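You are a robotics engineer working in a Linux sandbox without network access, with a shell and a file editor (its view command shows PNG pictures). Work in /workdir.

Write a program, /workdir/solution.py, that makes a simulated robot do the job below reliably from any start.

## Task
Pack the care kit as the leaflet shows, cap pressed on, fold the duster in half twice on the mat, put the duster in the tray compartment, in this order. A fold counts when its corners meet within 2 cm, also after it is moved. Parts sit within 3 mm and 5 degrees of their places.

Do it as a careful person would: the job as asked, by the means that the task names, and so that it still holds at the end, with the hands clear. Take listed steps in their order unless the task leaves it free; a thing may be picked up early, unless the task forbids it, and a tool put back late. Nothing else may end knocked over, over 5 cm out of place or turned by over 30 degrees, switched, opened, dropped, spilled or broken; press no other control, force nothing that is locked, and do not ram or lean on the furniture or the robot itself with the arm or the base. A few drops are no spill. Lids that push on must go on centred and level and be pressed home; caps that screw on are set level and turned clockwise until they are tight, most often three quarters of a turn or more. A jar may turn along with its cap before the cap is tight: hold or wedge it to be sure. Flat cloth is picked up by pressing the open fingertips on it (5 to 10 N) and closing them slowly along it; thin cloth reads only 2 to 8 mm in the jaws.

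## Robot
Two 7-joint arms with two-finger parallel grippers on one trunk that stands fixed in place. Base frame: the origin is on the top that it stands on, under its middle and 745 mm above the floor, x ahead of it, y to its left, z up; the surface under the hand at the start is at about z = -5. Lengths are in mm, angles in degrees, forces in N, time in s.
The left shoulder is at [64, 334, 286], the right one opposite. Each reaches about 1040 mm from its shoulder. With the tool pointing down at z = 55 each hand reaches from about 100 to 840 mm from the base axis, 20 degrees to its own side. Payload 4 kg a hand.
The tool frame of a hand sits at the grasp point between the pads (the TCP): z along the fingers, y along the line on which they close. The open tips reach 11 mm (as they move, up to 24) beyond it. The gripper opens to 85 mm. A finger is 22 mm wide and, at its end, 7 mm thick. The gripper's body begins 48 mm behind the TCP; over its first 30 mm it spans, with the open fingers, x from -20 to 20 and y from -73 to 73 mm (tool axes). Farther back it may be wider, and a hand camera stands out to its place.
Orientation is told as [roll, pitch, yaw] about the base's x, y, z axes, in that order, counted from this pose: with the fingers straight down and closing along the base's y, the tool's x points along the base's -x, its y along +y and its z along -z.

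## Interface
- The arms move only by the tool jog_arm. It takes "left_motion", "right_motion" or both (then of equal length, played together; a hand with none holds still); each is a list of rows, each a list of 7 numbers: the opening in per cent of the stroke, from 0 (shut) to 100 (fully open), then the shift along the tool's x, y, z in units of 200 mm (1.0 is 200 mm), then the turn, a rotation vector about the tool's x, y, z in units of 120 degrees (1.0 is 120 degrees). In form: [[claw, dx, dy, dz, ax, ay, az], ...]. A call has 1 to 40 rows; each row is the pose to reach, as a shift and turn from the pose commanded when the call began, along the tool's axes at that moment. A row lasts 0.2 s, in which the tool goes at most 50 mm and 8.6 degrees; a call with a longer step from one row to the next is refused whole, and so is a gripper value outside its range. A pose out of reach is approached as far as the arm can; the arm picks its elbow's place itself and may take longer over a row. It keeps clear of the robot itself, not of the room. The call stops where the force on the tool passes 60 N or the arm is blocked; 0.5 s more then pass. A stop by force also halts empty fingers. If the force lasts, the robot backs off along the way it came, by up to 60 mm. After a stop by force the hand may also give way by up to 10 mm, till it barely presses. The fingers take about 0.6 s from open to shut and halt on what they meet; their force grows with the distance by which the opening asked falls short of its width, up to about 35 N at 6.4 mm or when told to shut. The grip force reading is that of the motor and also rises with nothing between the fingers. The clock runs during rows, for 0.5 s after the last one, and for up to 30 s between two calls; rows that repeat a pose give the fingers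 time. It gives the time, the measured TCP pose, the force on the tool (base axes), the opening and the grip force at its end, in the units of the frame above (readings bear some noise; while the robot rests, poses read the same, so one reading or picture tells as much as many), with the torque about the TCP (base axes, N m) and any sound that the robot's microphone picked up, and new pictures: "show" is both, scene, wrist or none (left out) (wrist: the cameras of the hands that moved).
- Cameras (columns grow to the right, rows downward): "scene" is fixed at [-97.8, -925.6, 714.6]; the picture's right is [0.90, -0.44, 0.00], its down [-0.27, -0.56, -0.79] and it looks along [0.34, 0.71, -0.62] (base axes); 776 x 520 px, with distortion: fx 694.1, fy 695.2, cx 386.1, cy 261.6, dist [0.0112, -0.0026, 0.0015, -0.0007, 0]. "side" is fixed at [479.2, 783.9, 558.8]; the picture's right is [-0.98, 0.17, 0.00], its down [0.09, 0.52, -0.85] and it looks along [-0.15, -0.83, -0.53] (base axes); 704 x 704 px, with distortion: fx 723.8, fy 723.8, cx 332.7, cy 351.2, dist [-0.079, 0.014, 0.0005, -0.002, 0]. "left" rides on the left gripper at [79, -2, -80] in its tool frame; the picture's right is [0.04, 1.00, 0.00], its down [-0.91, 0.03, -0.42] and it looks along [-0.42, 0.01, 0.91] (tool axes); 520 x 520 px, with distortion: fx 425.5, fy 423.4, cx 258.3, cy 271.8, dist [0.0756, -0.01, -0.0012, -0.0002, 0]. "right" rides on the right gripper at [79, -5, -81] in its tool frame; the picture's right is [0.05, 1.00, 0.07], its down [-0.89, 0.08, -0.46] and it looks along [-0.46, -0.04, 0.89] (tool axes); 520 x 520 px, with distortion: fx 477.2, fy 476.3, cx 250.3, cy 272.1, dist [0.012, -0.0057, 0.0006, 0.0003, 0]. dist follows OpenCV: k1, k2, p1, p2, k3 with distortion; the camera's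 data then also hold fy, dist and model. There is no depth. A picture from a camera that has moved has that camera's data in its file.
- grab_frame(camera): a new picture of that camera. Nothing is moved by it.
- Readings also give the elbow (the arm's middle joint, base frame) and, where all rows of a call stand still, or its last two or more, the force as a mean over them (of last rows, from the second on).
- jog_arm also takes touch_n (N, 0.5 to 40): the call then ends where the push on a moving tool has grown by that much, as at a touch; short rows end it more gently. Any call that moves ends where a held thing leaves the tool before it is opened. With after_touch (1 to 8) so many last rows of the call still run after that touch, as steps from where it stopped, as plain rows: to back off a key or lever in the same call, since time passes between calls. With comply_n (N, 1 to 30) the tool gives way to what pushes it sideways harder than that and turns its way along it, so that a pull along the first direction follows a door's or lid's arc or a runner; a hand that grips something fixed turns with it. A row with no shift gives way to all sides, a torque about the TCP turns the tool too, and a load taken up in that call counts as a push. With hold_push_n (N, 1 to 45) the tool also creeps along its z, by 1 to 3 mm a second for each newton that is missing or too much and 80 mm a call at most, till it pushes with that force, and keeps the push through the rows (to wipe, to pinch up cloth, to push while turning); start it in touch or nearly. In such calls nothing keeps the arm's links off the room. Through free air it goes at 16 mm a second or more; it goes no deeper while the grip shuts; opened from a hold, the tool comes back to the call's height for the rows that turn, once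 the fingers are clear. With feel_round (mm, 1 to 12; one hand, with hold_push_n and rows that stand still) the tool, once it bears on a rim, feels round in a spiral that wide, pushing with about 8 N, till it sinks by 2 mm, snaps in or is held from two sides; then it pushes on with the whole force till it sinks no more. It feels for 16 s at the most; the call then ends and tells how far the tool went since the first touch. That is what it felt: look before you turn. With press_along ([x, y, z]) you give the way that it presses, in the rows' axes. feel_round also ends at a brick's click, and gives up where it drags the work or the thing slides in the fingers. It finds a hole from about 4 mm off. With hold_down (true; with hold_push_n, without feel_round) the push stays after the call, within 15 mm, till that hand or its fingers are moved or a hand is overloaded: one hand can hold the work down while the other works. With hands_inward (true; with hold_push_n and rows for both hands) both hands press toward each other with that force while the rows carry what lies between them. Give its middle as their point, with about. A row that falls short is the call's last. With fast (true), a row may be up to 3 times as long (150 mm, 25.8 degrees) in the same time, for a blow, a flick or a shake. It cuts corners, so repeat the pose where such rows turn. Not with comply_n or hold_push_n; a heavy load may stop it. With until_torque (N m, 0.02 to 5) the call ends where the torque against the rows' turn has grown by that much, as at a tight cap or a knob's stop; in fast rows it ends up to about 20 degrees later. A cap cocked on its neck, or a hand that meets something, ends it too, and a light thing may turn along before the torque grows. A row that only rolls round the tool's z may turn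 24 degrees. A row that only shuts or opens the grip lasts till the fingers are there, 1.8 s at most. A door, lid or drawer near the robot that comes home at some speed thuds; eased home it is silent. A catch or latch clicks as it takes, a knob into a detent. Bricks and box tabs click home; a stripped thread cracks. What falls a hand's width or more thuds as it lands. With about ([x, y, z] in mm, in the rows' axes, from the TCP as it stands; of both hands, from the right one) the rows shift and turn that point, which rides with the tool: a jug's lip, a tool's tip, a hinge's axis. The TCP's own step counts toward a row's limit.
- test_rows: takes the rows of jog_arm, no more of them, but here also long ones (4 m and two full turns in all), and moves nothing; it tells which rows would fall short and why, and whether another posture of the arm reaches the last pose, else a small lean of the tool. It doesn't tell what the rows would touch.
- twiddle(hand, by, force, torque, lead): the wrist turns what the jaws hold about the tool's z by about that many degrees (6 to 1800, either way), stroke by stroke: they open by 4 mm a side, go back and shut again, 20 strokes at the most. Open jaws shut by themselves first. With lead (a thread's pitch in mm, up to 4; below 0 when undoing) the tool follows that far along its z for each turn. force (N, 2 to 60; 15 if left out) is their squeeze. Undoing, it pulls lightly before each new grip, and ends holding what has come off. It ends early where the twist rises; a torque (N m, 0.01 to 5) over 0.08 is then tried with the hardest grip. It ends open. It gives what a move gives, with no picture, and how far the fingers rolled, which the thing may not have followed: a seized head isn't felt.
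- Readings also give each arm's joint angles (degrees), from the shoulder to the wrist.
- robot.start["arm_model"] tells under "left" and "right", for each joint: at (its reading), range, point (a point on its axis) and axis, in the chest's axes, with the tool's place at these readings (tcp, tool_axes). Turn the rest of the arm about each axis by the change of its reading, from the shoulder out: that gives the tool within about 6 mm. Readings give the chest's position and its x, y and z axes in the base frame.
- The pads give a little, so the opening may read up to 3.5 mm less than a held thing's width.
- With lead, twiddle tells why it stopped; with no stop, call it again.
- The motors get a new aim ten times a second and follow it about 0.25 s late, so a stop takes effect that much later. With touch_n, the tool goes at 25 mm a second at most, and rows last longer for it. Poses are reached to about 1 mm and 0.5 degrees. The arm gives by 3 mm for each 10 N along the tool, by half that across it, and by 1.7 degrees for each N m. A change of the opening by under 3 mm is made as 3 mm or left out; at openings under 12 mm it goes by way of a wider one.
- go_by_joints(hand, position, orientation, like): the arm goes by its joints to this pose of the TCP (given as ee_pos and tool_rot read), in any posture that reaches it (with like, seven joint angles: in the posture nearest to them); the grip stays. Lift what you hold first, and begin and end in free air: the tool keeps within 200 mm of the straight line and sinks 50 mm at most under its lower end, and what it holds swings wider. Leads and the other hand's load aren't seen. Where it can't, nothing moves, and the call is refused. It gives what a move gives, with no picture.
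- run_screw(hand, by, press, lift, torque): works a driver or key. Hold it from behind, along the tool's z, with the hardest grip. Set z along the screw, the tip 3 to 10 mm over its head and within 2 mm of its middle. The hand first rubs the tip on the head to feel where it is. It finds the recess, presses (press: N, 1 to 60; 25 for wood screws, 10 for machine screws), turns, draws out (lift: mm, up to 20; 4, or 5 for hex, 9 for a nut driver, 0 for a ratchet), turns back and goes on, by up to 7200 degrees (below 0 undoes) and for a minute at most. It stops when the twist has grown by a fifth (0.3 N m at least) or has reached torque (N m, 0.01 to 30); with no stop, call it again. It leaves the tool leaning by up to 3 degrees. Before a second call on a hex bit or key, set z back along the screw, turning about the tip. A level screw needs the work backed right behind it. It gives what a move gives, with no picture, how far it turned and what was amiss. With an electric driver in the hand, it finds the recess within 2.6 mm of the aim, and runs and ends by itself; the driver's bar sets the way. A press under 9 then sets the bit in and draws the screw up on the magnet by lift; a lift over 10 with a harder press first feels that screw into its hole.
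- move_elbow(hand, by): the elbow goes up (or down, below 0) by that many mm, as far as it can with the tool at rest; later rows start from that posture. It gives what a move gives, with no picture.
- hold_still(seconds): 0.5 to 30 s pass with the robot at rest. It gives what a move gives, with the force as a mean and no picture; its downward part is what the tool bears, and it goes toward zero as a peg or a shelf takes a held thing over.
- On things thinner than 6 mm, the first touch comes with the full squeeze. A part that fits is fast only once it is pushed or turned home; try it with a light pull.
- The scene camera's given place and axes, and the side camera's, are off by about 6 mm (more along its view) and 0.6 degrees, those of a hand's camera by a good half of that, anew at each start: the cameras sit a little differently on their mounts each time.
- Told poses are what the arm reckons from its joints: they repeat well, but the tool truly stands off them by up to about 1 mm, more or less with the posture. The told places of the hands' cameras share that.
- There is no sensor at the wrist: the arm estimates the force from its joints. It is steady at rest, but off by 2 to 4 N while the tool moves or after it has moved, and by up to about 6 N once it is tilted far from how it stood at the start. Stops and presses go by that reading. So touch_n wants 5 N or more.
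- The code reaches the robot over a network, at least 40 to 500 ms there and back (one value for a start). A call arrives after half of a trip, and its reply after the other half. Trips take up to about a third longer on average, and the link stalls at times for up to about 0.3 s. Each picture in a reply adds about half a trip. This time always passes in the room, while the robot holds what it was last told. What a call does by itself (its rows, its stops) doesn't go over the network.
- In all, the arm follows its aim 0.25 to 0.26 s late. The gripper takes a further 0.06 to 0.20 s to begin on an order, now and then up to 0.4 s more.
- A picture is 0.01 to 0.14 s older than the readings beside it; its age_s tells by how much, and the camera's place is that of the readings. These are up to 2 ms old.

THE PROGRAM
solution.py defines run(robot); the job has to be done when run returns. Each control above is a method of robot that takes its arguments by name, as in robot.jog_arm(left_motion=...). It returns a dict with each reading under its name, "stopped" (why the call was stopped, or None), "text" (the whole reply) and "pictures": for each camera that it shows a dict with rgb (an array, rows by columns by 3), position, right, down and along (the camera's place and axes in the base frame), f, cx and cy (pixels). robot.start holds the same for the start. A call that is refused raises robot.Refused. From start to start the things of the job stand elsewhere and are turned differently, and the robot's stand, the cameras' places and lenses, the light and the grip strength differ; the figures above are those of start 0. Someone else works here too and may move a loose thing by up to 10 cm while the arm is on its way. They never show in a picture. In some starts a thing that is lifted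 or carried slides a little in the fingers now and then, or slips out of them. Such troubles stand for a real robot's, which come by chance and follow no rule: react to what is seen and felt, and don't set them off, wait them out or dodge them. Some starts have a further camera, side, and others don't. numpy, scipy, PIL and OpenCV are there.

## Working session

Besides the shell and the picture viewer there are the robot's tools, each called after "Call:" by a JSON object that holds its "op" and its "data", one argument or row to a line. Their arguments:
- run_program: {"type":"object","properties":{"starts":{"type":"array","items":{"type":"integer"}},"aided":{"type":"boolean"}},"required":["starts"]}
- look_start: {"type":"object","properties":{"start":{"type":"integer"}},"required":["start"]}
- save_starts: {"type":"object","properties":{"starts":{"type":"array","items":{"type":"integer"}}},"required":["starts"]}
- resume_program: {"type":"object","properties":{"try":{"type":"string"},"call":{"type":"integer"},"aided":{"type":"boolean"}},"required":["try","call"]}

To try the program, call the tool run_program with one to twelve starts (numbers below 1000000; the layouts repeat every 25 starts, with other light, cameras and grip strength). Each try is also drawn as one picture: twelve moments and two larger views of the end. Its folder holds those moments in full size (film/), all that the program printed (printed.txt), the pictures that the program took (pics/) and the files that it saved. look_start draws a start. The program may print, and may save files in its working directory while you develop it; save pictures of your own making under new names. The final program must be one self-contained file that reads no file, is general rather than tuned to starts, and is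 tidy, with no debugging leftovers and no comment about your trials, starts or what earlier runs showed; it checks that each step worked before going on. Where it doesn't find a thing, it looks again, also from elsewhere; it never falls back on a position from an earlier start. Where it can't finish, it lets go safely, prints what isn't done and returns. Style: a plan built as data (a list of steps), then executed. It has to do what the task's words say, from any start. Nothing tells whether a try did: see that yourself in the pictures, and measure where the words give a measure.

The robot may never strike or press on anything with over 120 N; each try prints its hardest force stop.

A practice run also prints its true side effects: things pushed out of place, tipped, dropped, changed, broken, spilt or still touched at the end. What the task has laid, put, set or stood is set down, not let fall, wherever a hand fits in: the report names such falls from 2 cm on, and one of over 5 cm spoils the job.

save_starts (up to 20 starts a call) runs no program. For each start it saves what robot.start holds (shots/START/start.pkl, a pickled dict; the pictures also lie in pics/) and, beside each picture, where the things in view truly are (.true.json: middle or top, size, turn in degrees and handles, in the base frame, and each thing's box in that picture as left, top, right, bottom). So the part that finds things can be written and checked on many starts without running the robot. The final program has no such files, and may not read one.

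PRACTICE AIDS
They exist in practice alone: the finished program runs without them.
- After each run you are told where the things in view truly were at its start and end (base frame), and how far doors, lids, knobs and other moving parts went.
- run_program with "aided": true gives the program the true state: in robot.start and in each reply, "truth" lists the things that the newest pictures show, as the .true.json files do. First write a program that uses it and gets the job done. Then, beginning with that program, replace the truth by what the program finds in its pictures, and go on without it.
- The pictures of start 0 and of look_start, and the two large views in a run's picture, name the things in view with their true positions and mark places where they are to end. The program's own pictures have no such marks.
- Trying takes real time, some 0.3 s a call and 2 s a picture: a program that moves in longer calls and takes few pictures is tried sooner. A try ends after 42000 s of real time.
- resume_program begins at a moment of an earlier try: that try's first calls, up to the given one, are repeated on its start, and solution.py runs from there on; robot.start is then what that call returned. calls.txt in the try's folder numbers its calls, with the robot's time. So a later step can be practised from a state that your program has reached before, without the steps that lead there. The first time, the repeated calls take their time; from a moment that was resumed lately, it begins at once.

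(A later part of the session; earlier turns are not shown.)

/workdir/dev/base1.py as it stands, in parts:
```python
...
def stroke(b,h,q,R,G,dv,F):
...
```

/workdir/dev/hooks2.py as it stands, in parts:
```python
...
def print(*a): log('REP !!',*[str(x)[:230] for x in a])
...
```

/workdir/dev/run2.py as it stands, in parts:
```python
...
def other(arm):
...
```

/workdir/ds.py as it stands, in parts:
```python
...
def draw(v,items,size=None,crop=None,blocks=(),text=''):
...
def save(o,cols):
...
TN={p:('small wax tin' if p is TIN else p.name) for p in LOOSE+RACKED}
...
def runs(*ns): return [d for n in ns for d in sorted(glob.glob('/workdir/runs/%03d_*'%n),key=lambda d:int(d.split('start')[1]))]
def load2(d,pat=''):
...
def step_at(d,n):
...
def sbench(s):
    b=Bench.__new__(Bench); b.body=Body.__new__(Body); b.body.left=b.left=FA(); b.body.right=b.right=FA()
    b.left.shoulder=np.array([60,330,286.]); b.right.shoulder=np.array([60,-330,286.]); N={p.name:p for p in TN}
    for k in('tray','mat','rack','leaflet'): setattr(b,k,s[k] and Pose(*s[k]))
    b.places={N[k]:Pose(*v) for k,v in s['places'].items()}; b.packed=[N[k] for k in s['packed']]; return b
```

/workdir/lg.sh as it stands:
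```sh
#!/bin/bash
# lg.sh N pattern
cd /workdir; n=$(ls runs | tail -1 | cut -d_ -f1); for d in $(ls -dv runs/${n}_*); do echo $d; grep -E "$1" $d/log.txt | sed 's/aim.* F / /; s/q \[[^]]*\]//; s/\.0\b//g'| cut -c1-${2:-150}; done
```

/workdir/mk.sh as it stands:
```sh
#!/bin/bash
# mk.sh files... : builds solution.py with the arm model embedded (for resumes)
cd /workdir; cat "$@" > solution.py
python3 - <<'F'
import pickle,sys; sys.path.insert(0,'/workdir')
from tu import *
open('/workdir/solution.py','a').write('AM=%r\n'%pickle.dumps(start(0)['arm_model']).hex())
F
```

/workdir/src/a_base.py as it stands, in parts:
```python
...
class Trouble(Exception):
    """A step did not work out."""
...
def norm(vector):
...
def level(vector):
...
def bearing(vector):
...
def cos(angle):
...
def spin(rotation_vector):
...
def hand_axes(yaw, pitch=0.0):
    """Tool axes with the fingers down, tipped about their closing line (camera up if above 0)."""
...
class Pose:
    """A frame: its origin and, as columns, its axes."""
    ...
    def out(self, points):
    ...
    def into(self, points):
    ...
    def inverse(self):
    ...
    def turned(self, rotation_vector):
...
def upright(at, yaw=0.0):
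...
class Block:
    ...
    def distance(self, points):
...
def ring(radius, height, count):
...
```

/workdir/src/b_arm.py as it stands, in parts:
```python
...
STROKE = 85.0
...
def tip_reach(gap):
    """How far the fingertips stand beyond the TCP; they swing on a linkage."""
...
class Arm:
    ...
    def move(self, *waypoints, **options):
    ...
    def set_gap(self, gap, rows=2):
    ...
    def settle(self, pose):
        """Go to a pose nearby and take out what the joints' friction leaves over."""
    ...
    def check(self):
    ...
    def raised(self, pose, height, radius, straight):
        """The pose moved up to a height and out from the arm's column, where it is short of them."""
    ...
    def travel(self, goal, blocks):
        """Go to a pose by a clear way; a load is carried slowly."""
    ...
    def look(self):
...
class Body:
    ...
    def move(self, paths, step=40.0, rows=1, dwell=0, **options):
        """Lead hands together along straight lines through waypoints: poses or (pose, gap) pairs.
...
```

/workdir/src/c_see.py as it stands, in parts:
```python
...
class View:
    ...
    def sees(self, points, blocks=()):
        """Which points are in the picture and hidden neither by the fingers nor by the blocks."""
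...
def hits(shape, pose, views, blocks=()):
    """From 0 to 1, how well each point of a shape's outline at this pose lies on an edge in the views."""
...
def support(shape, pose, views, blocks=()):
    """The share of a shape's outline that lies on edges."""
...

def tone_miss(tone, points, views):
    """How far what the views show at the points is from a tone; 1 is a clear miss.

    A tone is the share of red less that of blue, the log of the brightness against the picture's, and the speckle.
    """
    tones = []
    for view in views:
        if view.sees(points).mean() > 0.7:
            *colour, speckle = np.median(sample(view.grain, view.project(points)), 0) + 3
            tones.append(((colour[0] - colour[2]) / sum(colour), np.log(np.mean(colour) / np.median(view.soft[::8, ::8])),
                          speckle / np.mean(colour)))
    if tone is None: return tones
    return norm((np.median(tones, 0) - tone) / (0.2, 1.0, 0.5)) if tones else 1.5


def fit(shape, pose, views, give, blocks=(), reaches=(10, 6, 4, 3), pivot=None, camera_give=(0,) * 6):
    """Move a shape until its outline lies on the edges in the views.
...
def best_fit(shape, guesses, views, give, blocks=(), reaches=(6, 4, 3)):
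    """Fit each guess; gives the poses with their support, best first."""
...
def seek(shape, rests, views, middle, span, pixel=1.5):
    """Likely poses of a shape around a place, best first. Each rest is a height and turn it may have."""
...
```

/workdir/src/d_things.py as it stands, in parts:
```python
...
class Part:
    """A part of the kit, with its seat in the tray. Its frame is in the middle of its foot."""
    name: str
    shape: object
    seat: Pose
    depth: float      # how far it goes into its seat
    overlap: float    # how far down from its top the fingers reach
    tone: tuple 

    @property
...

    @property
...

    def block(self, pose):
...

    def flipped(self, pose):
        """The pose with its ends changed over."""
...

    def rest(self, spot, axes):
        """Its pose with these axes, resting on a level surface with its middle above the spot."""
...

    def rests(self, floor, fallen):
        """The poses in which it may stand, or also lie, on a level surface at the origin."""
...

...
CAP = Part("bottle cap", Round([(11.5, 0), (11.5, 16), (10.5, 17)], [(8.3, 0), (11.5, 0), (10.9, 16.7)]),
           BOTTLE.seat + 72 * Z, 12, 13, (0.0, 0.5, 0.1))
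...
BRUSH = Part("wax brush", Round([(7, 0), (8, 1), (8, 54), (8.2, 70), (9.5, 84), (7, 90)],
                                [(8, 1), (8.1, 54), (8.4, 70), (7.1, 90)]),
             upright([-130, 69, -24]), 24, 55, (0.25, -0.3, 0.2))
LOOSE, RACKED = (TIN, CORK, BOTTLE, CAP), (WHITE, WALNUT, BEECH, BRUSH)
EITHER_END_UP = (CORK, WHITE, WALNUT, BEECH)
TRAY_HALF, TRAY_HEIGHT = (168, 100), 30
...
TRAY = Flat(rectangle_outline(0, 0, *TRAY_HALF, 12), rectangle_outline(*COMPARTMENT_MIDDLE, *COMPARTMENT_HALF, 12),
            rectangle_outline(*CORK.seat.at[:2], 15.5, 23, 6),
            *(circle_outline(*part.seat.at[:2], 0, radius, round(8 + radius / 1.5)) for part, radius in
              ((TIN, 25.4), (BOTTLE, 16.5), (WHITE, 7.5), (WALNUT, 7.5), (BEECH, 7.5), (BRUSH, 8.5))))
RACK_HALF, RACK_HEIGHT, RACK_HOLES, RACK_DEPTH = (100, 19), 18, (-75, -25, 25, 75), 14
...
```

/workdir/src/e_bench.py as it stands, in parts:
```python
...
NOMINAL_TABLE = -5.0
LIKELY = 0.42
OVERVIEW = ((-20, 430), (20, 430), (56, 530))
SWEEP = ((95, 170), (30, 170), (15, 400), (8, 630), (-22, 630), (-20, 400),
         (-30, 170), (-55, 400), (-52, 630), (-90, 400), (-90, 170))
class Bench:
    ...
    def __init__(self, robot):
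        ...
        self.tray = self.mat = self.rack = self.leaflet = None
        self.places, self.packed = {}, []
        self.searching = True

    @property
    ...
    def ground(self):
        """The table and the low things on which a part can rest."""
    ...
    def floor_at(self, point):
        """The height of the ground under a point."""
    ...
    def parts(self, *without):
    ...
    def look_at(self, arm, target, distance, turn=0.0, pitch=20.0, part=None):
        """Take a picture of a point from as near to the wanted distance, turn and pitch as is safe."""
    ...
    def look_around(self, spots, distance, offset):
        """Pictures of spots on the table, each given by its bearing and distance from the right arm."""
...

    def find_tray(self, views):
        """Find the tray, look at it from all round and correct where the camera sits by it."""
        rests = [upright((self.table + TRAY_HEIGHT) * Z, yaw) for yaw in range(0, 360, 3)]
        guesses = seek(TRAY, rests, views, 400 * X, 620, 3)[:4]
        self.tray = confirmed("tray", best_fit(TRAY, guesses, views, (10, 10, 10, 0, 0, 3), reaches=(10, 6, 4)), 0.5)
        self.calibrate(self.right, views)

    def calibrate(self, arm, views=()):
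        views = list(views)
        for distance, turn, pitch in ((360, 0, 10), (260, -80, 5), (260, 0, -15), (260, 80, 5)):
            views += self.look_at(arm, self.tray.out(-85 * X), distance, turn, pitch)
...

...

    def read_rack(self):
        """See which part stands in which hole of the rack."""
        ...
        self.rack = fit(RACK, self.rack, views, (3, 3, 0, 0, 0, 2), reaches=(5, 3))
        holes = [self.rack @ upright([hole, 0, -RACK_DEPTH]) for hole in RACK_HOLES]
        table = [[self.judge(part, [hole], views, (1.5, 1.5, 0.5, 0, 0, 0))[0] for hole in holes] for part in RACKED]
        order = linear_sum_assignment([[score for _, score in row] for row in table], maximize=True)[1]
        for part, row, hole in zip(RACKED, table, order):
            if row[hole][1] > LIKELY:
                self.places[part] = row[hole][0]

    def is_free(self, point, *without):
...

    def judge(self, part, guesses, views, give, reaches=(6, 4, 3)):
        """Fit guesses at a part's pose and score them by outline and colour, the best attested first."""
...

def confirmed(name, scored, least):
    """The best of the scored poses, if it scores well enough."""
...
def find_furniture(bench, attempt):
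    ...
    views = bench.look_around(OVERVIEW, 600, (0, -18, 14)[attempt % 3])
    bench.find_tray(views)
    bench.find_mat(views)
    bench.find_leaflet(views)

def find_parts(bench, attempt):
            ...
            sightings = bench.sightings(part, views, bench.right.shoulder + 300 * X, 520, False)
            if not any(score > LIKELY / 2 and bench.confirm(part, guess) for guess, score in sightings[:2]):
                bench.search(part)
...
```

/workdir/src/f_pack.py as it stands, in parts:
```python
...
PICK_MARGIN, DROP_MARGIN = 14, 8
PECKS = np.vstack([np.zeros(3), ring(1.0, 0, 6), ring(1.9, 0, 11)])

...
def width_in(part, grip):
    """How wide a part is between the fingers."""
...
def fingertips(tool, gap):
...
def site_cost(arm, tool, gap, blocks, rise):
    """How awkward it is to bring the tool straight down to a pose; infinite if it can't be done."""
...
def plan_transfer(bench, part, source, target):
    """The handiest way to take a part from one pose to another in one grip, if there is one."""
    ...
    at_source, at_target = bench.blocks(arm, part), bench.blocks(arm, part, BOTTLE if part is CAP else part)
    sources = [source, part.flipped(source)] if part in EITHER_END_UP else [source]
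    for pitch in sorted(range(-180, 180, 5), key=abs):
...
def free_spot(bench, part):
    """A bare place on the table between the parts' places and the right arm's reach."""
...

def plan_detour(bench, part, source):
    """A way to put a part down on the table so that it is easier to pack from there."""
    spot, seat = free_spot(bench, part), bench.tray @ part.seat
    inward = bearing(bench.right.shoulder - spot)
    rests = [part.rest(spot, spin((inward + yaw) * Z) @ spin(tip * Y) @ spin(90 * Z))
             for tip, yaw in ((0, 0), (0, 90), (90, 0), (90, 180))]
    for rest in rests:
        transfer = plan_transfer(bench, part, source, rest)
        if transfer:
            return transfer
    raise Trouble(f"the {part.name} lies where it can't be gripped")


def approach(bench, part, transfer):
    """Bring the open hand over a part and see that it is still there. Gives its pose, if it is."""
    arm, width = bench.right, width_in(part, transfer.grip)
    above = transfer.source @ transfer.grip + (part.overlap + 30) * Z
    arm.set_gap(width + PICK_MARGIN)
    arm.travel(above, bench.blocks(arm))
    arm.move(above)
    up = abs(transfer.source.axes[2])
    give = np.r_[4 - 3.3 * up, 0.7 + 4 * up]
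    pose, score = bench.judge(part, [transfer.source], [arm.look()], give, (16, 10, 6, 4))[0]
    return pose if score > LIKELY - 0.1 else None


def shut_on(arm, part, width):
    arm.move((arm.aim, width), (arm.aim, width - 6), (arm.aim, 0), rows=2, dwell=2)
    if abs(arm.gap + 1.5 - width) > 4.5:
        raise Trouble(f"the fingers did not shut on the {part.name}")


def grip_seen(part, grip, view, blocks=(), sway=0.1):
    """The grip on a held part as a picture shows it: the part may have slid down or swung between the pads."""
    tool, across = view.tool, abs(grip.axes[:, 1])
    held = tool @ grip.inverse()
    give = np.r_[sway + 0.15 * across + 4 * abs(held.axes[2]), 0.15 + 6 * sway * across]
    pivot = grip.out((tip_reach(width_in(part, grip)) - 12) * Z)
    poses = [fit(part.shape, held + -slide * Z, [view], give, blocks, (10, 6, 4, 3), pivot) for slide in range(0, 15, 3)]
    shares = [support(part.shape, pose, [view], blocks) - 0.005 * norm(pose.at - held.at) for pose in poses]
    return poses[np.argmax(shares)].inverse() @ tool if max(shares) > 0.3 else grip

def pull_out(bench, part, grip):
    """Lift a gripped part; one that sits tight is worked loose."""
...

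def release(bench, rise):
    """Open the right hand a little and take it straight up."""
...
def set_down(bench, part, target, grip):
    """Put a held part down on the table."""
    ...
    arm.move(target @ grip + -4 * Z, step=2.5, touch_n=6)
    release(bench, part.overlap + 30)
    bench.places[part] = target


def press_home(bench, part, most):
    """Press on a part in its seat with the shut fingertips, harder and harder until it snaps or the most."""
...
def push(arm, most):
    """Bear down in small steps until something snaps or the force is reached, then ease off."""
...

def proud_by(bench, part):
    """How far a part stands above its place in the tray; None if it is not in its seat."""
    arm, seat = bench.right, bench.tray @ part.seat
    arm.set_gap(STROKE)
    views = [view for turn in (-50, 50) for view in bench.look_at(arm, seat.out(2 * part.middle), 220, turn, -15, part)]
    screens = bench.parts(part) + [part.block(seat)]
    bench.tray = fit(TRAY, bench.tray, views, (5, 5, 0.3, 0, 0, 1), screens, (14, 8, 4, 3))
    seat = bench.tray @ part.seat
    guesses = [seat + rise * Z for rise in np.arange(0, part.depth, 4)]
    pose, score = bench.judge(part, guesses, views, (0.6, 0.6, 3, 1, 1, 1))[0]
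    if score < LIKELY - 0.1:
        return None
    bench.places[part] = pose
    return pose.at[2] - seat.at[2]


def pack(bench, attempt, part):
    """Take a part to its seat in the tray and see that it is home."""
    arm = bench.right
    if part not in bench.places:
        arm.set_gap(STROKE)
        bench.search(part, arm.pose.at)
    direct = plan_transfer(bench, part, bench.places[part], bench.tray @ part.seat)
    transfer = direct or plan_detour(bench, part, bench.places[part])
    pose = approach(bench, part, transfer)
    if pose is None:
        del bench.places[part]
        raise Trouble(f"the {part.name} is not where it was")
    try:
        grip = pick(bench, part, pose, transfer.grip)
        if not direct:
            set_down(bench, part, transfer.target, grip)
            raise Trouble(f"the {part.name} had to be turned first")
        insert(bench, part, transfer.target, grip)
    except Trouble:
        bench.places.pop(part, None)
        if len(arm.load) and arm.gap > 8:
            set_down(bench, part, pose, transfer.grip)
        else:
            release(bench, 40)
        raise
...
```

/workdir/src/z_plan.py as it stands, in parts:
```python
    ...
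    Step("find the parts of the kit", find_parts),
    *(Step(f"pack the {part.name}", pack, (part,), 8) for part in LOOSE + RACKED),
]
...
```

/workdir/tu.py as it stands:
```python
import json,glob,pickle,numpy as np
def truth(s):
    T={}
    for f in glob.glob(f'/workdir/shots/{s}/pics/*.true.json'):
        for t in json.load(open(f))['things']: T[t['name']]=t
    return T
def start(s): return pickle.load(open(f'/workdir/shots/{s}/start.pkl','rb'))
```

View /workdir/start0/pics/000_scene.png

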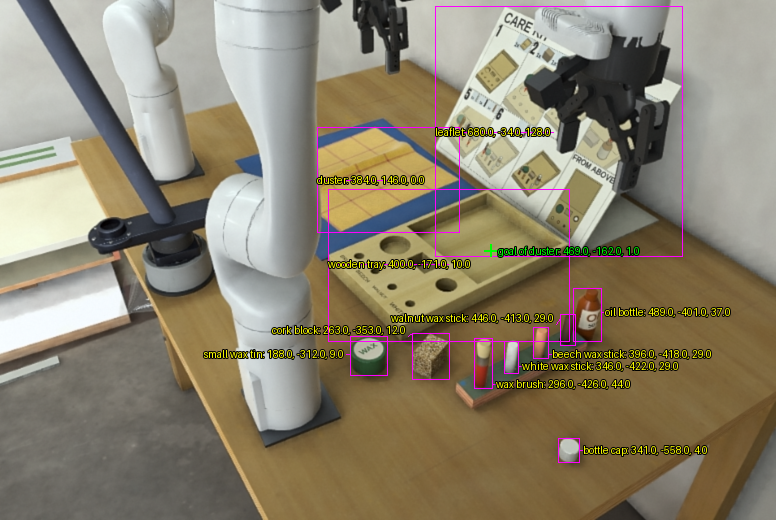

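```bash
cd /workdir && python3 - <<'F'
import re
def sub(f,a,b,n=1):
    s=open(f).read(); assert s.count(a)>=1,(f,a); open(f,'w').write(s.replace(a,b,n))
def between(f,a,b,new):
    s=open(f).read(); i=s.index(a); j=s.index(b,i) if b else len(s); open(f,'w').write(s[:i]+new+s[j:])
open('ed.py','w').write('''def sub(f,a,b,n=1):
    f='/workdir/'+f; s=open(f).read(); assert s.count(a)>=1,(f,a); open(f,'w').write(s.replace(a,b,n))
def between(f,a,b,new):
    f='/workdir/'+f; s=open(f).read(); i=s.index(a); j=s.index(b,i) if b else len(s); open(f,'w').write(s[:i]+new+s[j:])
''')
sub('src/c_see.py',"    if tone is None: return tones\n","")
sub('src/d_things.py',"    tone: tuple \n","    tone: tuple\n")
E='src/e_bench.py'
sub(E,"if row[hole][1] > LIKELY:","if row[hole][1] > LIKELY / 2:")
sub(E,"""        holes = [self.rack @ upright([hole, 0, -RACK_DEPTH]) for hole in RACK_HOLES]
        table = [[self.judge(part, [hole], views, (1.5, 1.5, 0.5, 0, 0, 0))[0] for hole in holes] for part in RACKED]
""","""        table = [[self.judge(part, [hole], views, (1.5, 1.5, 0.5, 0, 0, 0))[0] for hole in self.rack_holes()]
                 for part in RACKED]
""")
sub(E,"    def read_rack(self):","""    def rack_holes(self):
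        return [self.rack @ upright([hole, 0, -RACK_DEPTH]) for hole in RACK_HOLES]

    def read_rack(self):""")
between(E,"    def find_tray(self","    def calibrate(",'''    def find_tray(self, views):
        rests = [upright((self.table + TRAY_HEIGHT) * Z, yaw) for yaw in range(0, 360, 3)]
        guesses = seek(TRAY, rests, views, 400 * X, 620, 3)[:4]
        give = (10, 10, 10 if self.tray is None else 0, 0, 0, 3)
        self.tray = confirmed("tray", best_fit(TRAY, guesses, views, give, reaches=(10, 6, 4)), 0.5)

''')
sub(E,"""    def calibrate(self, arm, views=()):
""","""    def calibrate(self, arm, views=()):
        \"\"\"Look at the tray from all round, and correct by it where the camera sits on the hand.\"\"\"
""")
sub(E,"    bench.find_tray(views)\n","    bench.find_tray(views)\n    bench.calibrate(bench.right, views)\n")
between(E,"    def judge(self","def confirmed(",'''    def judge(self, part, guesses, views, give=None, reaches=(6, 4, 3)):
        """Fit guesses at a part's pose and score them by outline and colour, the best attested first.

        With no give named, the part only slides and turns on level ground.
        """
        screens, scored = self.screens(part), []
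        for guess in guesses:
            up = abs(guess.axes[2])
            pose = fit(part.shape, guess, views, give or np.r_[5 - 4.8 * up, 8 * up], screens, reaches)
            found = hits(part.shape, pose, views, screens)
            score = found.sum() / max(len(found), 30) - 0.3 * part.tone_miss(pose, views) ** 2
            scored.append((score * len(found) ** 0.4, pose, score))
        return [each[1:] for each in sorted(scored, key=lambda each: -each[0])]

    def slots(self, part):
        """The poses that a part has if it stands in one of the holes that take it."""
        holes = [self.tray @ other.seat for other in (RACKED if part in RACKED else [part])]
        holes += self.rack_holes() if part in RACKED else []
        return [hole + rise * Z for hole in holes for rise in range(0, part.depth, 4)
                if part is CAP or self.is_free(hole.out(part.middle), part)]

    def sightings(self, part, views, middle, span, fallen, hints=()):
        """Where the views may show a part, with scores, best first."""
        guesses = list(hints)
        for floor in self.table + np.array([0, RACK_HEIGHT, TRAY_HEIGHT] if fallen else [0]):
            poses = seek(part.shape, part.rests(floor, fallen), views, middle, span)[:400]
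            rises = ((pose, self.floor_at(pose.out(part.middle)) - floor) for pose in poses
                     if self.is_free(pose.out(part.middle), part) and part.tone_miss(pose, views) < 1.3)
            guesses += islice((pose + rise * Z for pose, rise in rises if abs(rise) < 7), 8)
        guesses += [pose for pose in self.slots(part) if fallen and norm(level(pose.at - middle)) < span]
        return self.judge(part, guesses, views)

    def confirm(self, part, guess, fallen):
        """Look from two sides whether a part is about at this pose, and if so note just how it lies."""
        views = [view for turn in (-55, 55)
                 for view in self.look_at(self.right, guess.out(part.middle), 250, turn, -5, part)]
        if not views:
            return False
        leaning, leaning_score = self.judge(part, [guess, part.flipped(guess)], views, (4, 4, 4, 9, 9, 9), WIDE)[0]
        middle = leaning.out(part.middle)
        hints = [rest + level(middle) for rest in part.rests(self.floor_at(middle), fallen, coarse=True)]
        pose, score = self.sightings(part, views, middle, 70, fallen, hints)[0]
        if score < leaning_score - 0.12:
            pose, score = leaning, leaning_score
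        if score > LIKELY:
            self.places[part] = pose
        return score > LIKELY

    def search(self, part, near=()):
        """Look for a part that is not where it was: first round some places, then all over the table."""
        self.places.pop(part, None)
        self.searching = True
        for views, middle, span in self.surveys(near):
            tried = []
            for guess, score in self.sightings(part, views, middle, span, True):
                if score > LIKELY / 3 and len(tried) < 3 and all(norm(guess.at - other) > 20 for other in tried):
                    tried.append(guess.at)
                    if self.confirm(part, guess, True):
                        self.searching = False
                        return
        raise Trouble(f"the {part.name} was not found")

    def surveys(self, near):
        """Sets of pictures, taken as they are asked for, each with the middle and span of what it covers."""
        for place in near:
            middle = level(place) + self.table * Z
            yield [view for turn in (-70, 0, 70) for view in self.look_at(self.right, middle, 420, turn, 14)], middle, 230
        for offset in (0, 17):
            yield self.look_around(SWEEP + OVERVIEW[-1:], 440, offset), self.right.shoulder + 300 * X, 620


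''')
sub(E,"bench.confirm(part, guess) for guess, score in sightings[:2])","bench.confirm(part, guess, False) for guess, score in sightings[:2])")
sub(E,"LIKELY = 0.42\n","LIKELY = 0.42\nWIDE = (14, 9, 6, 4, 3)\n")
between('src/d_things.py',"    def rests(self","    def tone_miss(",'''    def rests(self, floor, fallen, coarse=False):
        """The poses in which it may stand, or also lie, on a level surface at the origin."""
        if self.shape.rough:
            turns = product([0 * X, 90 * X, 90 * Y] if fallen else [0 * X], range(0, 180, 20 if coarse else 12))
        else:
            turns = [(0 * X, 0)] + [(90 * Y, yaw) for yaw in range(0, 360, 20 if coarse else 6) if fallen]
            turns += [(180 * X, 0)] if fallen and self.shape.height < 2 * self.shape.half[0] else []
        return [self.rest(floor * Z, spin(yaw * Z) @ spin(tip)) for tip, yaw in turns]

''')
P='src/f_pack.py'
between(P,"def grip_seen(","def pull_out(",'''def grip_seen(part, grip, view, blocks=(), slides=range(0, 15, 3)):
    """The grip on a held part as a picture shows it: the part may have slid down or swung between the pads."""
    tool, across = view.tool, grip.axes[:, 1]
    held = tool @ grip.inverse()
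    pivot = grip.out((tip_reach(width_in(part, grip)) - 12) * Z)
    best, most = held, 0.3
    for (sway, swing), slide in product(((0.25, 0), (1, 0), (1, -7), (1, 7)), slides):
        give = np.r_[np.where(abs(across) > 0.5, 0.4, sway) + 4 * abs(held.axes[2]), 0.15 + 6 * sway * abs(across)]
        guess = held @ Pose(0 * Z, spin(swing * across)) + -slide * Z
        pose = fit(part.shape, guess, [view], give, blocks, pivot=pivot)
        share = support(part.shape, pose, [view], blocks) - 0.005 * norm(pose.at - held.at) - 0.13 * (sway - 0.25)
        if share > most:
            best, most = pose, share
    return best.inverse() @ tool


''')
F
cat > /tmp/t1.py <<'F'
exec(open('/workdir/ds.py').read())
o=[]
for d in runs(35):
    V=load2(d,'exp'); v0,v=V[0],V[-1]; p=BRUSH
    t0=v0.T[p.name]; t=v.T[p.name]
    src=upright([*t0['centre'][:2],t0['foot_top_z'][0]],bearing(v0.tool.axes[:,1])-90)
    g=src.inverse()@v0.tool; b=sbench(step_at(d,v.n)[1])
    t1=time.time(); r=grip_seen(p,g,v,b.ground(),range(-9,27,3)); h=v.tool@r.inverse()
    print(d[-7:],h.out(p.middle)-t['centre'],np.degrees(np.arccos(h.axes[2,2])).round(1),t['tilt'],support(p.shape,h,[v],b.ground()).round(2),(v.tool@g.inverse()).out(p.middle)-t['centre'],round(time.time()-t1,1))
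    o.append(draw(v,[(p.shape,h)],300,(h.out(p.middle),55)))
save(o,4)
F
python3 /tmp/t1.py; ./lg.sh 'REP [0-9]' 300
```

```text
start18 [3.85 0.08 3.1 ] 3.3 6 0.72 [ 3.47 -0.4  21.71] 0.7
start19 [-1.5  -2.33  2.74] 0.2 1 0.71 [-1.09  0.45 10.8 ] 0.7
start24 [2.6  1.92 6.4 ] 14.4 1 0.65 [-0.87 -0.01 28.29] 0.7
runs/035_start18
REP 27.9 4:1/1/14N/0 7:2/1/20N/0 10:4/2/21N/0 13:7/3/22N/1 16:11/4/23N/1 19:13/5/24N/1 22:16/6/24N/2 25:20/7/24N/2 28:23/8/23N/3 31:26/9/22N/4 34:29/10/23N/4 37:33/11/21N/5 40:41/19/2N/6
runs/035_start19
REP 29.2 4:0/1/10N/0 7:1/1/16N/0 10:3/2/23N/0 13:5/3/24N/0 16:7/4/25N/0 19:10/5/27N/0 22:13/6/29N/0 25:15/8/30N/1 28:18/10/31N/1 31:31/21/-0N/1
runs/035_start24
REP 22 4:1/0/9N/0 7:1/1/17N/0 10:3/2/22N/0 13:6/3/24N/0 16:9/4/24N/0 19:13/5/23N/0 22:18/6/17N/0 25:21/6/16N/0 28:24/7/16N/0 31:27/8/16N/1 34:30/8/16N/0 37:33/9/16N/0 40:36/10/17N/0 43:39/10/16N/1
```

View /workdir/v/m.png

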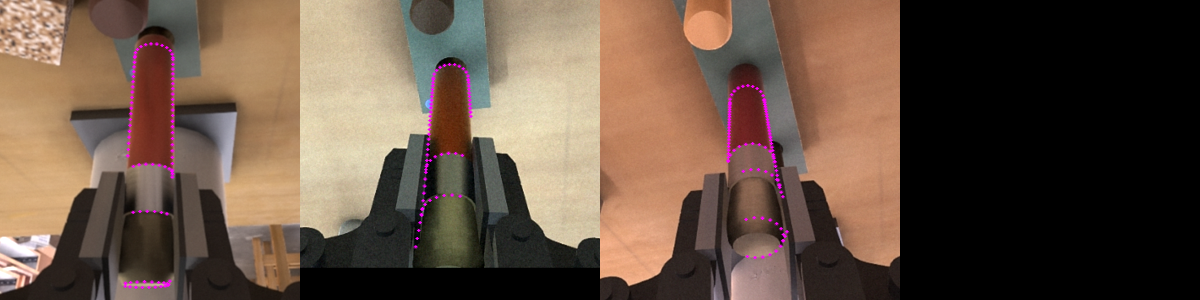

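```bash
cd /workdir && python3 - <<'F'
from ed import *
P='src/f_pack.py'
sub(P,"PECKS = np.vstack([np.zeros(3), ring(1.0, 0, 6), ring(1.9, 0, 11)])",
"""PECKS = sorted(product(np.arange(-4, 5) * 1.2, np.arange(-2, 3) * 1.1), key=lambda aside: np.hypot(*np.multiply(aside, (1, 2))))""")
sub(P,"def grip_seen(part, grip, view, blocks=(), slides=range(0, 15, 3)):","def grip_seen(part, grip, view, blocks=()):")
sub(P,"(1, 7)), slides):","(1, 7)), range(-6, 18, 3)):")
between(P,"def plan_detour(","def shut_on(",'''def plan_detour(bench, part, source):
    """A way to put a part down on the table so that it is easier to pack from there, if there is one."""
    spot = free_spot(bench, part)
    inward = bearing(bench.right.shoulder - spot)
    rests = (part.rest(spot, spin((inward + yaw) * Z) @ spin(tip * Y) @ spin(90 * Z))
             for tip, yaw in ((0, 0), (0, 90), (90, 0), (90, 180)))
    return next(filter(None, (plan_transfer(bench, part, source, rest) for rest in rests)), None)


def drag_clear(bench, part):
    """Draw a part that can't be gripped a little toward free room, under the shut fingertips."""
    arm, pose = bench.right, bench.places[part]
    skin, blocks = pose.out(part.skin), bench.blocks(arm, part)
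    top = level(pose.out(part.middle)) + (skin[:, 2].max() + tip_reach(0)) * Z
    walls = [block for block in blocks if block.top > skin[:, 2].min() + 4]
    ways = sorted(ring(1.0, 0, 24), key=lambda way: -min(wall.distance(skin + 20 * way).min() for wall in walls))
    for way, lead, pitch, turn in product(ways[:9], (-8, -4, 0, 4), (0, -15, 15, -30), (0, 180)):
        tool = Pose(top + lead * way, hand_axes(bearing(way) + turn, pitch))
        tool = tool + -level(tip_reach(0) * tool.axes[:, 2])
        if site_cost(arm, tool, 0, blocks, 50) < np.inf:
            arm.set_gap(0)
            arm.travel(tool + 50 * Z, bench.blocks(arm))
            arm.settle(tool + 10 * Z)
            arm.move(tool + -6 * Z, step=1, touch_n=5)
            arm.move(arm.aim + 2 * (9 - lead) * way, step=3)
            arm.move(arm.aim + 50 * Z, step=15)
            return


def approach(bench, part, transfer):
    """Bring the open hand over a part and see that it is still there. Gives its pose, if it is."""
    arm, width = bench.right, width_in(part, transfer.grip)
    above = transfer.source @ transfer.grip + (part.overlap + 30) * Z
    arm.set_gap(width + PICK_MARGIN)
    arm.travel(above, bench.blocks(arm))
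    arm.move(above)
    pose, score = bench.judge(part, [transfer.source], [arm.look()], reaches=WIDE)[0]
    return pose if score > LIKELY - 0.1 else None


''')
between(P,"def pull_out(","def release(",'''def pull_out(arm, part, width):
    """Lift a gripped part. One that sits tight is drawn out slowly, with a new grip after each stroke."""
    start = arm.aim
    for _ in range(6):
        for rise in range(7, 23, 3):
            arm.move(start + rise * Z, step=3 if rise == 7 else 0.3, dwell=1)
            if arm.pose.at[2] > arm.aim.at[2] - 2.5:
                arm.move(start + 45 * Z, step=12)
                arm.check()
                return
        start = start + 3 * Z
        arm.move(arm.pose, (arm.pose, width + 3), rows=3)
        arm.move(start, step=4)
        shut_on(arm, part, width)
    raise Trouble(f"the {part.name} does not come out")


def pick(bench, part, pose, grip):
    """Take a part from above and lift it. Gives the grip on it."""
    arm, tool, width = bench.right, pose @ grip, width_in(part, grip)
    arm.settle(Pose(level(tool.at) + arm.aim.at[2] * Z, tool.axes))
    if not arm.move(tool, step=5, touch_n=9) and arm.pose.at[2] > tool.at[2] + 3:
        raise Trouble(f"the fingers met something above the {part.name}")
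    grip = grip @ upright(tool.into(arm.pose.at) * [1, 0, 1])
    shut_on(arm, part, width)
    pull_out(arm, part, width)
    arm.load = grip.into(part.skin[::3])
    return grip_seen(part, grip, look_at_load(arm, part, grip), bench.ground())


def look_at_load(arm, part, grip):
    if arm.gap < width_in(part, grip) - 6:
        raise Trouble(f"the {part.name} slipped out of the fingers")
    return arm.look()


def hover(bench, part, target, grip):
    """Hold a part over its seat and see again how both lie. Gives the seat's pose and the grip."""
    arm = bench.right
    arm.settle(target @ grip + (part.depth + 22) * Z)
    view = look_at_load(arm, part, grip)
    grip = grip_seen(part, grip, view)
    screens = bench.parts() + [part.block(view.tool @ grip.inverse())]
    tray = fit(TRAY, bench.tray, [view], (5, 5, 0.3, 0, 0, 0.7), screens, WIDE, level(part.seat.at))
    if support(TRAY, tray, [view], screens) < 0.4:
        bench.tray_moved = True
        raise Trouble("the tray is not where it was")
    target, bench.tray = tray @ bench.tray.inverse() @ target, tray
    return target, grip


def insert(bench, part, target, grip):
    """Lower a held part into its seat; where it lands on the rim, try again a little aside."""
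    arm = bench.right
    arm.travel(target @ grip + (part.depth + 30) * Z, bench.blocks(arm))
    for count in (7, 25):
        target, grip = hover(bench, part, target, grip)
        home, clear = target @ grip, part.depth + 7
        lowest = max(-3, bench.tray.at[2] + 1.5 - fingertips(home, arm.gap)[:, 2].min())
        for along, across in PECKS[:count]:
            aside = along * np.cross(home.axes[:, 1], Z) + across * home.axes[:, 1]
            arm.settle(home + aside + clear * Z)
            arm.move(home + aside + lowest * Z, step=1.5, touch_n=6)
            height = arm.pose.at[2] - home.at[2]
            if height < part.depth - 5.5:
                return
            clear = max(height, part.depth - 1) + 2.5
    arm.move(arm.aim + 15 * Z)
    raise Trouble(f"the {part.name} did not go into its seat")


''')
sub(P,"(5, 5, 0.3, 0, 0, 1), screens, (14, 8, 4, 3))","(5, 5, 0.3, 0, 0, 1), screens, WIDE)")
between(P,"def proud_by(",None,'''def proud_by(bench, part):
    """How far a part in its seat stands above its place."""
    arm, seat = bench.right, bench.tray @ part.seat
    arm.set_gap(STROKE)
    views = [view for turn in (-50, 50) for view in bench.look_at(arm, seat.out(2 * part.middle), 220, turn, -15, part)]
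    bench.tray = fit(TRAY, bench.tray, views, (5, 5, 0.3, 0, 0, 1), bench.parts(part) + [part.block(seat)], WIDE)
    seat = bench.tray @ part.seat
    guesses = [seat + rise * Z for rise in np.arange(0, part.depth, 4)]
    bench.places[part], score = bench.judge(part, guesses, views, (0.6, 0.6, 3, 1, 1, 1))[0]
    if score < LIKELY - 0.1:
        bench.lose(part, seat.at)
        raise Trouble(f"the {part.name} is not in its seat")
    return bench.places[part].at[2] - seat.at[2]


def in_seat(bench, part):
    off = (bench.tray @ part.seat).inverse() @ bench.places[part]
    if part in EITHER_END_UP and off.axes[2, 2] < 0:
        off = part.flipped(off)
    return norm(off.at[:2]) < 2.5 and off.at[2] < part.depth - 4 and off.axes[2, 2] > cos(5)


def advance(bench, part):
    """Take a part to its seat or, where that can't be done in one grip, bring it into a better pose for it."""
    arm, source = bench.right, bench.places[part]
    direct = plan_transfer(bench, part, source, bench.tray @ part.seat)
    transfer = direct or plan_detour(bench, part, source)
    if not transfer:
        drag_clear(bench, part)
    pose = transfer and approach(bench, part, transfer)
    bench.lose(part, source.at)
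    if not pose:
        return
    try:
        grip = pick(bench, part, pose, transfer.grip)
        if direct:
            insert(bench, part, transfer.target, grip)
            if part is CAP:
                push(arm, 20)
            release(bench, part.overlap + 30)
            bench.places[part] = bench.tray @ part.seat
        else:
            set_down(bench, part, transfer.target, grip)
    except Trouble:
        if len(arm.load) and arm.gap > 8:
            set_down(bench, part, pose, transfer.grip)
        else:
            bench.lose(part, arm.pose.at)
            release(bench, 40)
        raise


def pack(bench, _attempt, part):
    """Take a part to its seat in the tray and see that it is home."""
    if bench.tray_moved:
        bench.find_tray(bench.look_around(OVERVIEW, 600, 0))
    for _ in range(6):
        if part not in bench.places:
            bench.search(part)
        if in_seat(bench, part):
            break
        advance(bench, part)
    else:
        raise Trouble(f"the {part.name} could not be taken to its seat")
    for force in (30, 45, 52):
        if proud_by(bench, part) < (1.5 if part is CAP else 2.2):
            break
        press_home(bench, part, force)
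    else:
        if proud_by(bench, part) > 3:
            raise Trouble(f"the {part.name} does not go home")
    bench.packed.append(part)


''')
sub(P,"""    release(bench, part.overlap + 30)
    bench.places[part] = target
""","""    release(bench, part.overlap + 30)
    bench.lose(part, target.at)
""")
E='src/e_bench.py'
sub(E,"""        self.places, self.packed = {}, []
        self.searching = True
""","""        self.places, self.last_near, self.packed = {}, {}, []
        self.searching, self.tray_moved = True, False
""")
sub(E,"reaches=(10, 6, 4)), 0.5)\n\n    def calibrate","reaches=(10, 6, 4)), 0.5)\n        self.tray_moved = False\n\n    def calibrate")
between(E,"    def search(self","            tried = []",'''    def lose(self, part, near):
        """Note that a part has to be looked for again, first round this place."""
        self.places.pop(part, None)
        self.last_near[part] = level(near) + self.table * Z

    def search(self, part):
        """Look for a part that may have fallen or been moved: first near by, then all over the table."""
        self.searching = True
        self.right.move((self.right.raised(self.right.aim, self.table + 140, 0, False), self.right.aim_gap))
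        self.right.set_gap(STROKE)
        for views, middle, span in self.surveys(self.last_near.get(part)):
''')
between(E,"        for place in near:","        for offset in (0, 17):",'''        if near is not None:
            yield [view for turn in (-70, 0, 70) for view in self.look_at(self.right, near, 420, turn, 14)], near, 230
''')
sub('src/z_plan.py',"(part,), 8)","(part,), 6)")
sub('ds.py',"b.packed=[N[k] for k in s['packed']]; return b","b.packed=[N[k] for k in s['packed']]; b.last_near={}; return b")
F
cat > /tmp/t2.py <<'F'
exec(open('/workdir/ds.py').read())
# replay confirm on recorded view pairs
import itertools
for d in runs(33,34):
    V=load2(d,'search/confirm|search/<listcomp>|search/confirm/<listcomp>')
    V=[v for v in V if 'confirm' in v.tag]
    seen=set()
    for a,c in zip(V[::2],V[1::2]):
        k,s=step_at(d,a.n)
        if not k.startswith('pack'): continue
        p={q.name:q for q in TN}[k[9:]]; b=sbench(s); b.places.pop(p,None); t=c.T[TN[p]]; m=np.array(t['centre'])
        key=(p,tuple(np.round(m/5)))
        if key in seen or not a.sees(m[None])[0]: continue
        seen.add(key); c.arm=a.arm
        it=iter([a,c]); b.look_at=lambda *x:[next(it)]
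        g=p.rest(level(m)+b.floor_at(m)*Z+[3,-2,0],np.eye(3)); t1=time.time()
        ok=b.confirm(p,g,True)
        q=b.places.get(p)
        print(d[-11:],p.name,'tilt',t['tilt'],ok,ok and (q.out(p.middle)-m,round(np.degrees(np.arccos(np.clip(q.axes[2,2],-1,1)))),round(b.judge(p,[q],[a,c])[0][1],2)),round(time.time()-t1,1))
F
python3 /tmp/t2.py
```

```text
/034_start1 wax tin tilt 17 True (array([-1.65,  0.3 ,  1.03]), 15, np.float64(0.83)) 2.0
/034_start1 cork block tilt 0 True (array([-0.72,  1.59,  0.47]), 0, np.float64(0.96)) 1.8
/034_start1 bottle cap tilt 90 True (array([-0.36, -0.14, -0.11]), 90, np.float64(0.77)) 1.4
/034_start8 cork block tilt 0 True (array([-1.06,  0.19,  0.16]), 0, np.float64(0.95)) 1.7
034_start14 walnut wax stick tilt 0 True (array([0.63, 0.29, 0.09]), 0, np.float64(0.82)) 1.9
034_start18 beech wax stick tilt 23 False False 1.7
034_start18 wax brush tilt 2 True (array([-1.78,  0.02,  1.48]), 0, np.float64(0.55)) 2.3
034_start24 beech wax stick tilt 90 True (array([ 0.97, -0.82, -0.57]), 90, np.float64(0.8)) 1.4
```

```bash
cd /workdir && python3 - <<'F'
from ed import *
E='src/e_bench.py'
between(E,"        leaning, leaning_score = self.judge","        middle = leaning",'''        tipped = [part.turned(guess, turn) for turn in (0 * Y, 180 * Y, *ring(20, 0, 6))]
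        leaning, leaning_score = self.judge(part, tipped, views, (4, 4, 4, 9, 9, 9), WIDE)[0]
''')
between('src/d_things.py',"    def flipped(","    def rest(",'''    def turned(self, pose, rotation_vector):
        """The pose turned about the part's middle, in the part's own axes."""
        return pose @ Pose(self.middle, spin(rotation_vector)) @ upright(-self.middle)

''')
sub('src/f_pack.py',"part.flipped(source)","part.turned(source, 180 * Y)")
sub('src/f_pack.py',"part.flipped(off)","part.turned(off, 180 * Y)")
F
grep -n flipped src/*.py; python3 /tmp/t2.py; ./mk.sh src/[a-z]_*.py dev/hooks.py dev/hooks2.py
```

```text
/034_start1 wax tin tilt 17 True (array([-1.82,  0.29,  1.15]), 18, np.float64(0.83)) 2.1
/034_start1 cork block tilt 0 True (array([-0.72,  1.58,  0.47]), 0, np.float64(0.96)) 2.2
/034_start1 bottle cap tilt 90 True (array([-0.36, -0.14, -0.11]), 90, np.float64(0.77)) 1.9
/034_start8 cork block tilt 0 True (array([-1.06,  0.19,  0.16]), 0, np.float64(0.95)) 2.2
034_start14 walnut wax stick tilt 0 True (array([0.63, 0.29, 0.09]), 0, np.float64(0.82)) 2.0
034_start18 beech wax stick tilt 23 True (array([-0.76, -0.  ,  0.95]), 23, np.float64(0.92)) 2.2
034_start18 wax brush tilt 2 True (array([-1.78,  0.02,  1.48]), 0, np.float64(0.55)) 2.9
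034_start24 beech wax stick tilt 90 True (array([ 0.97, -0.81, -0.58]), 90, np.float64(0.8)) 1.7
```

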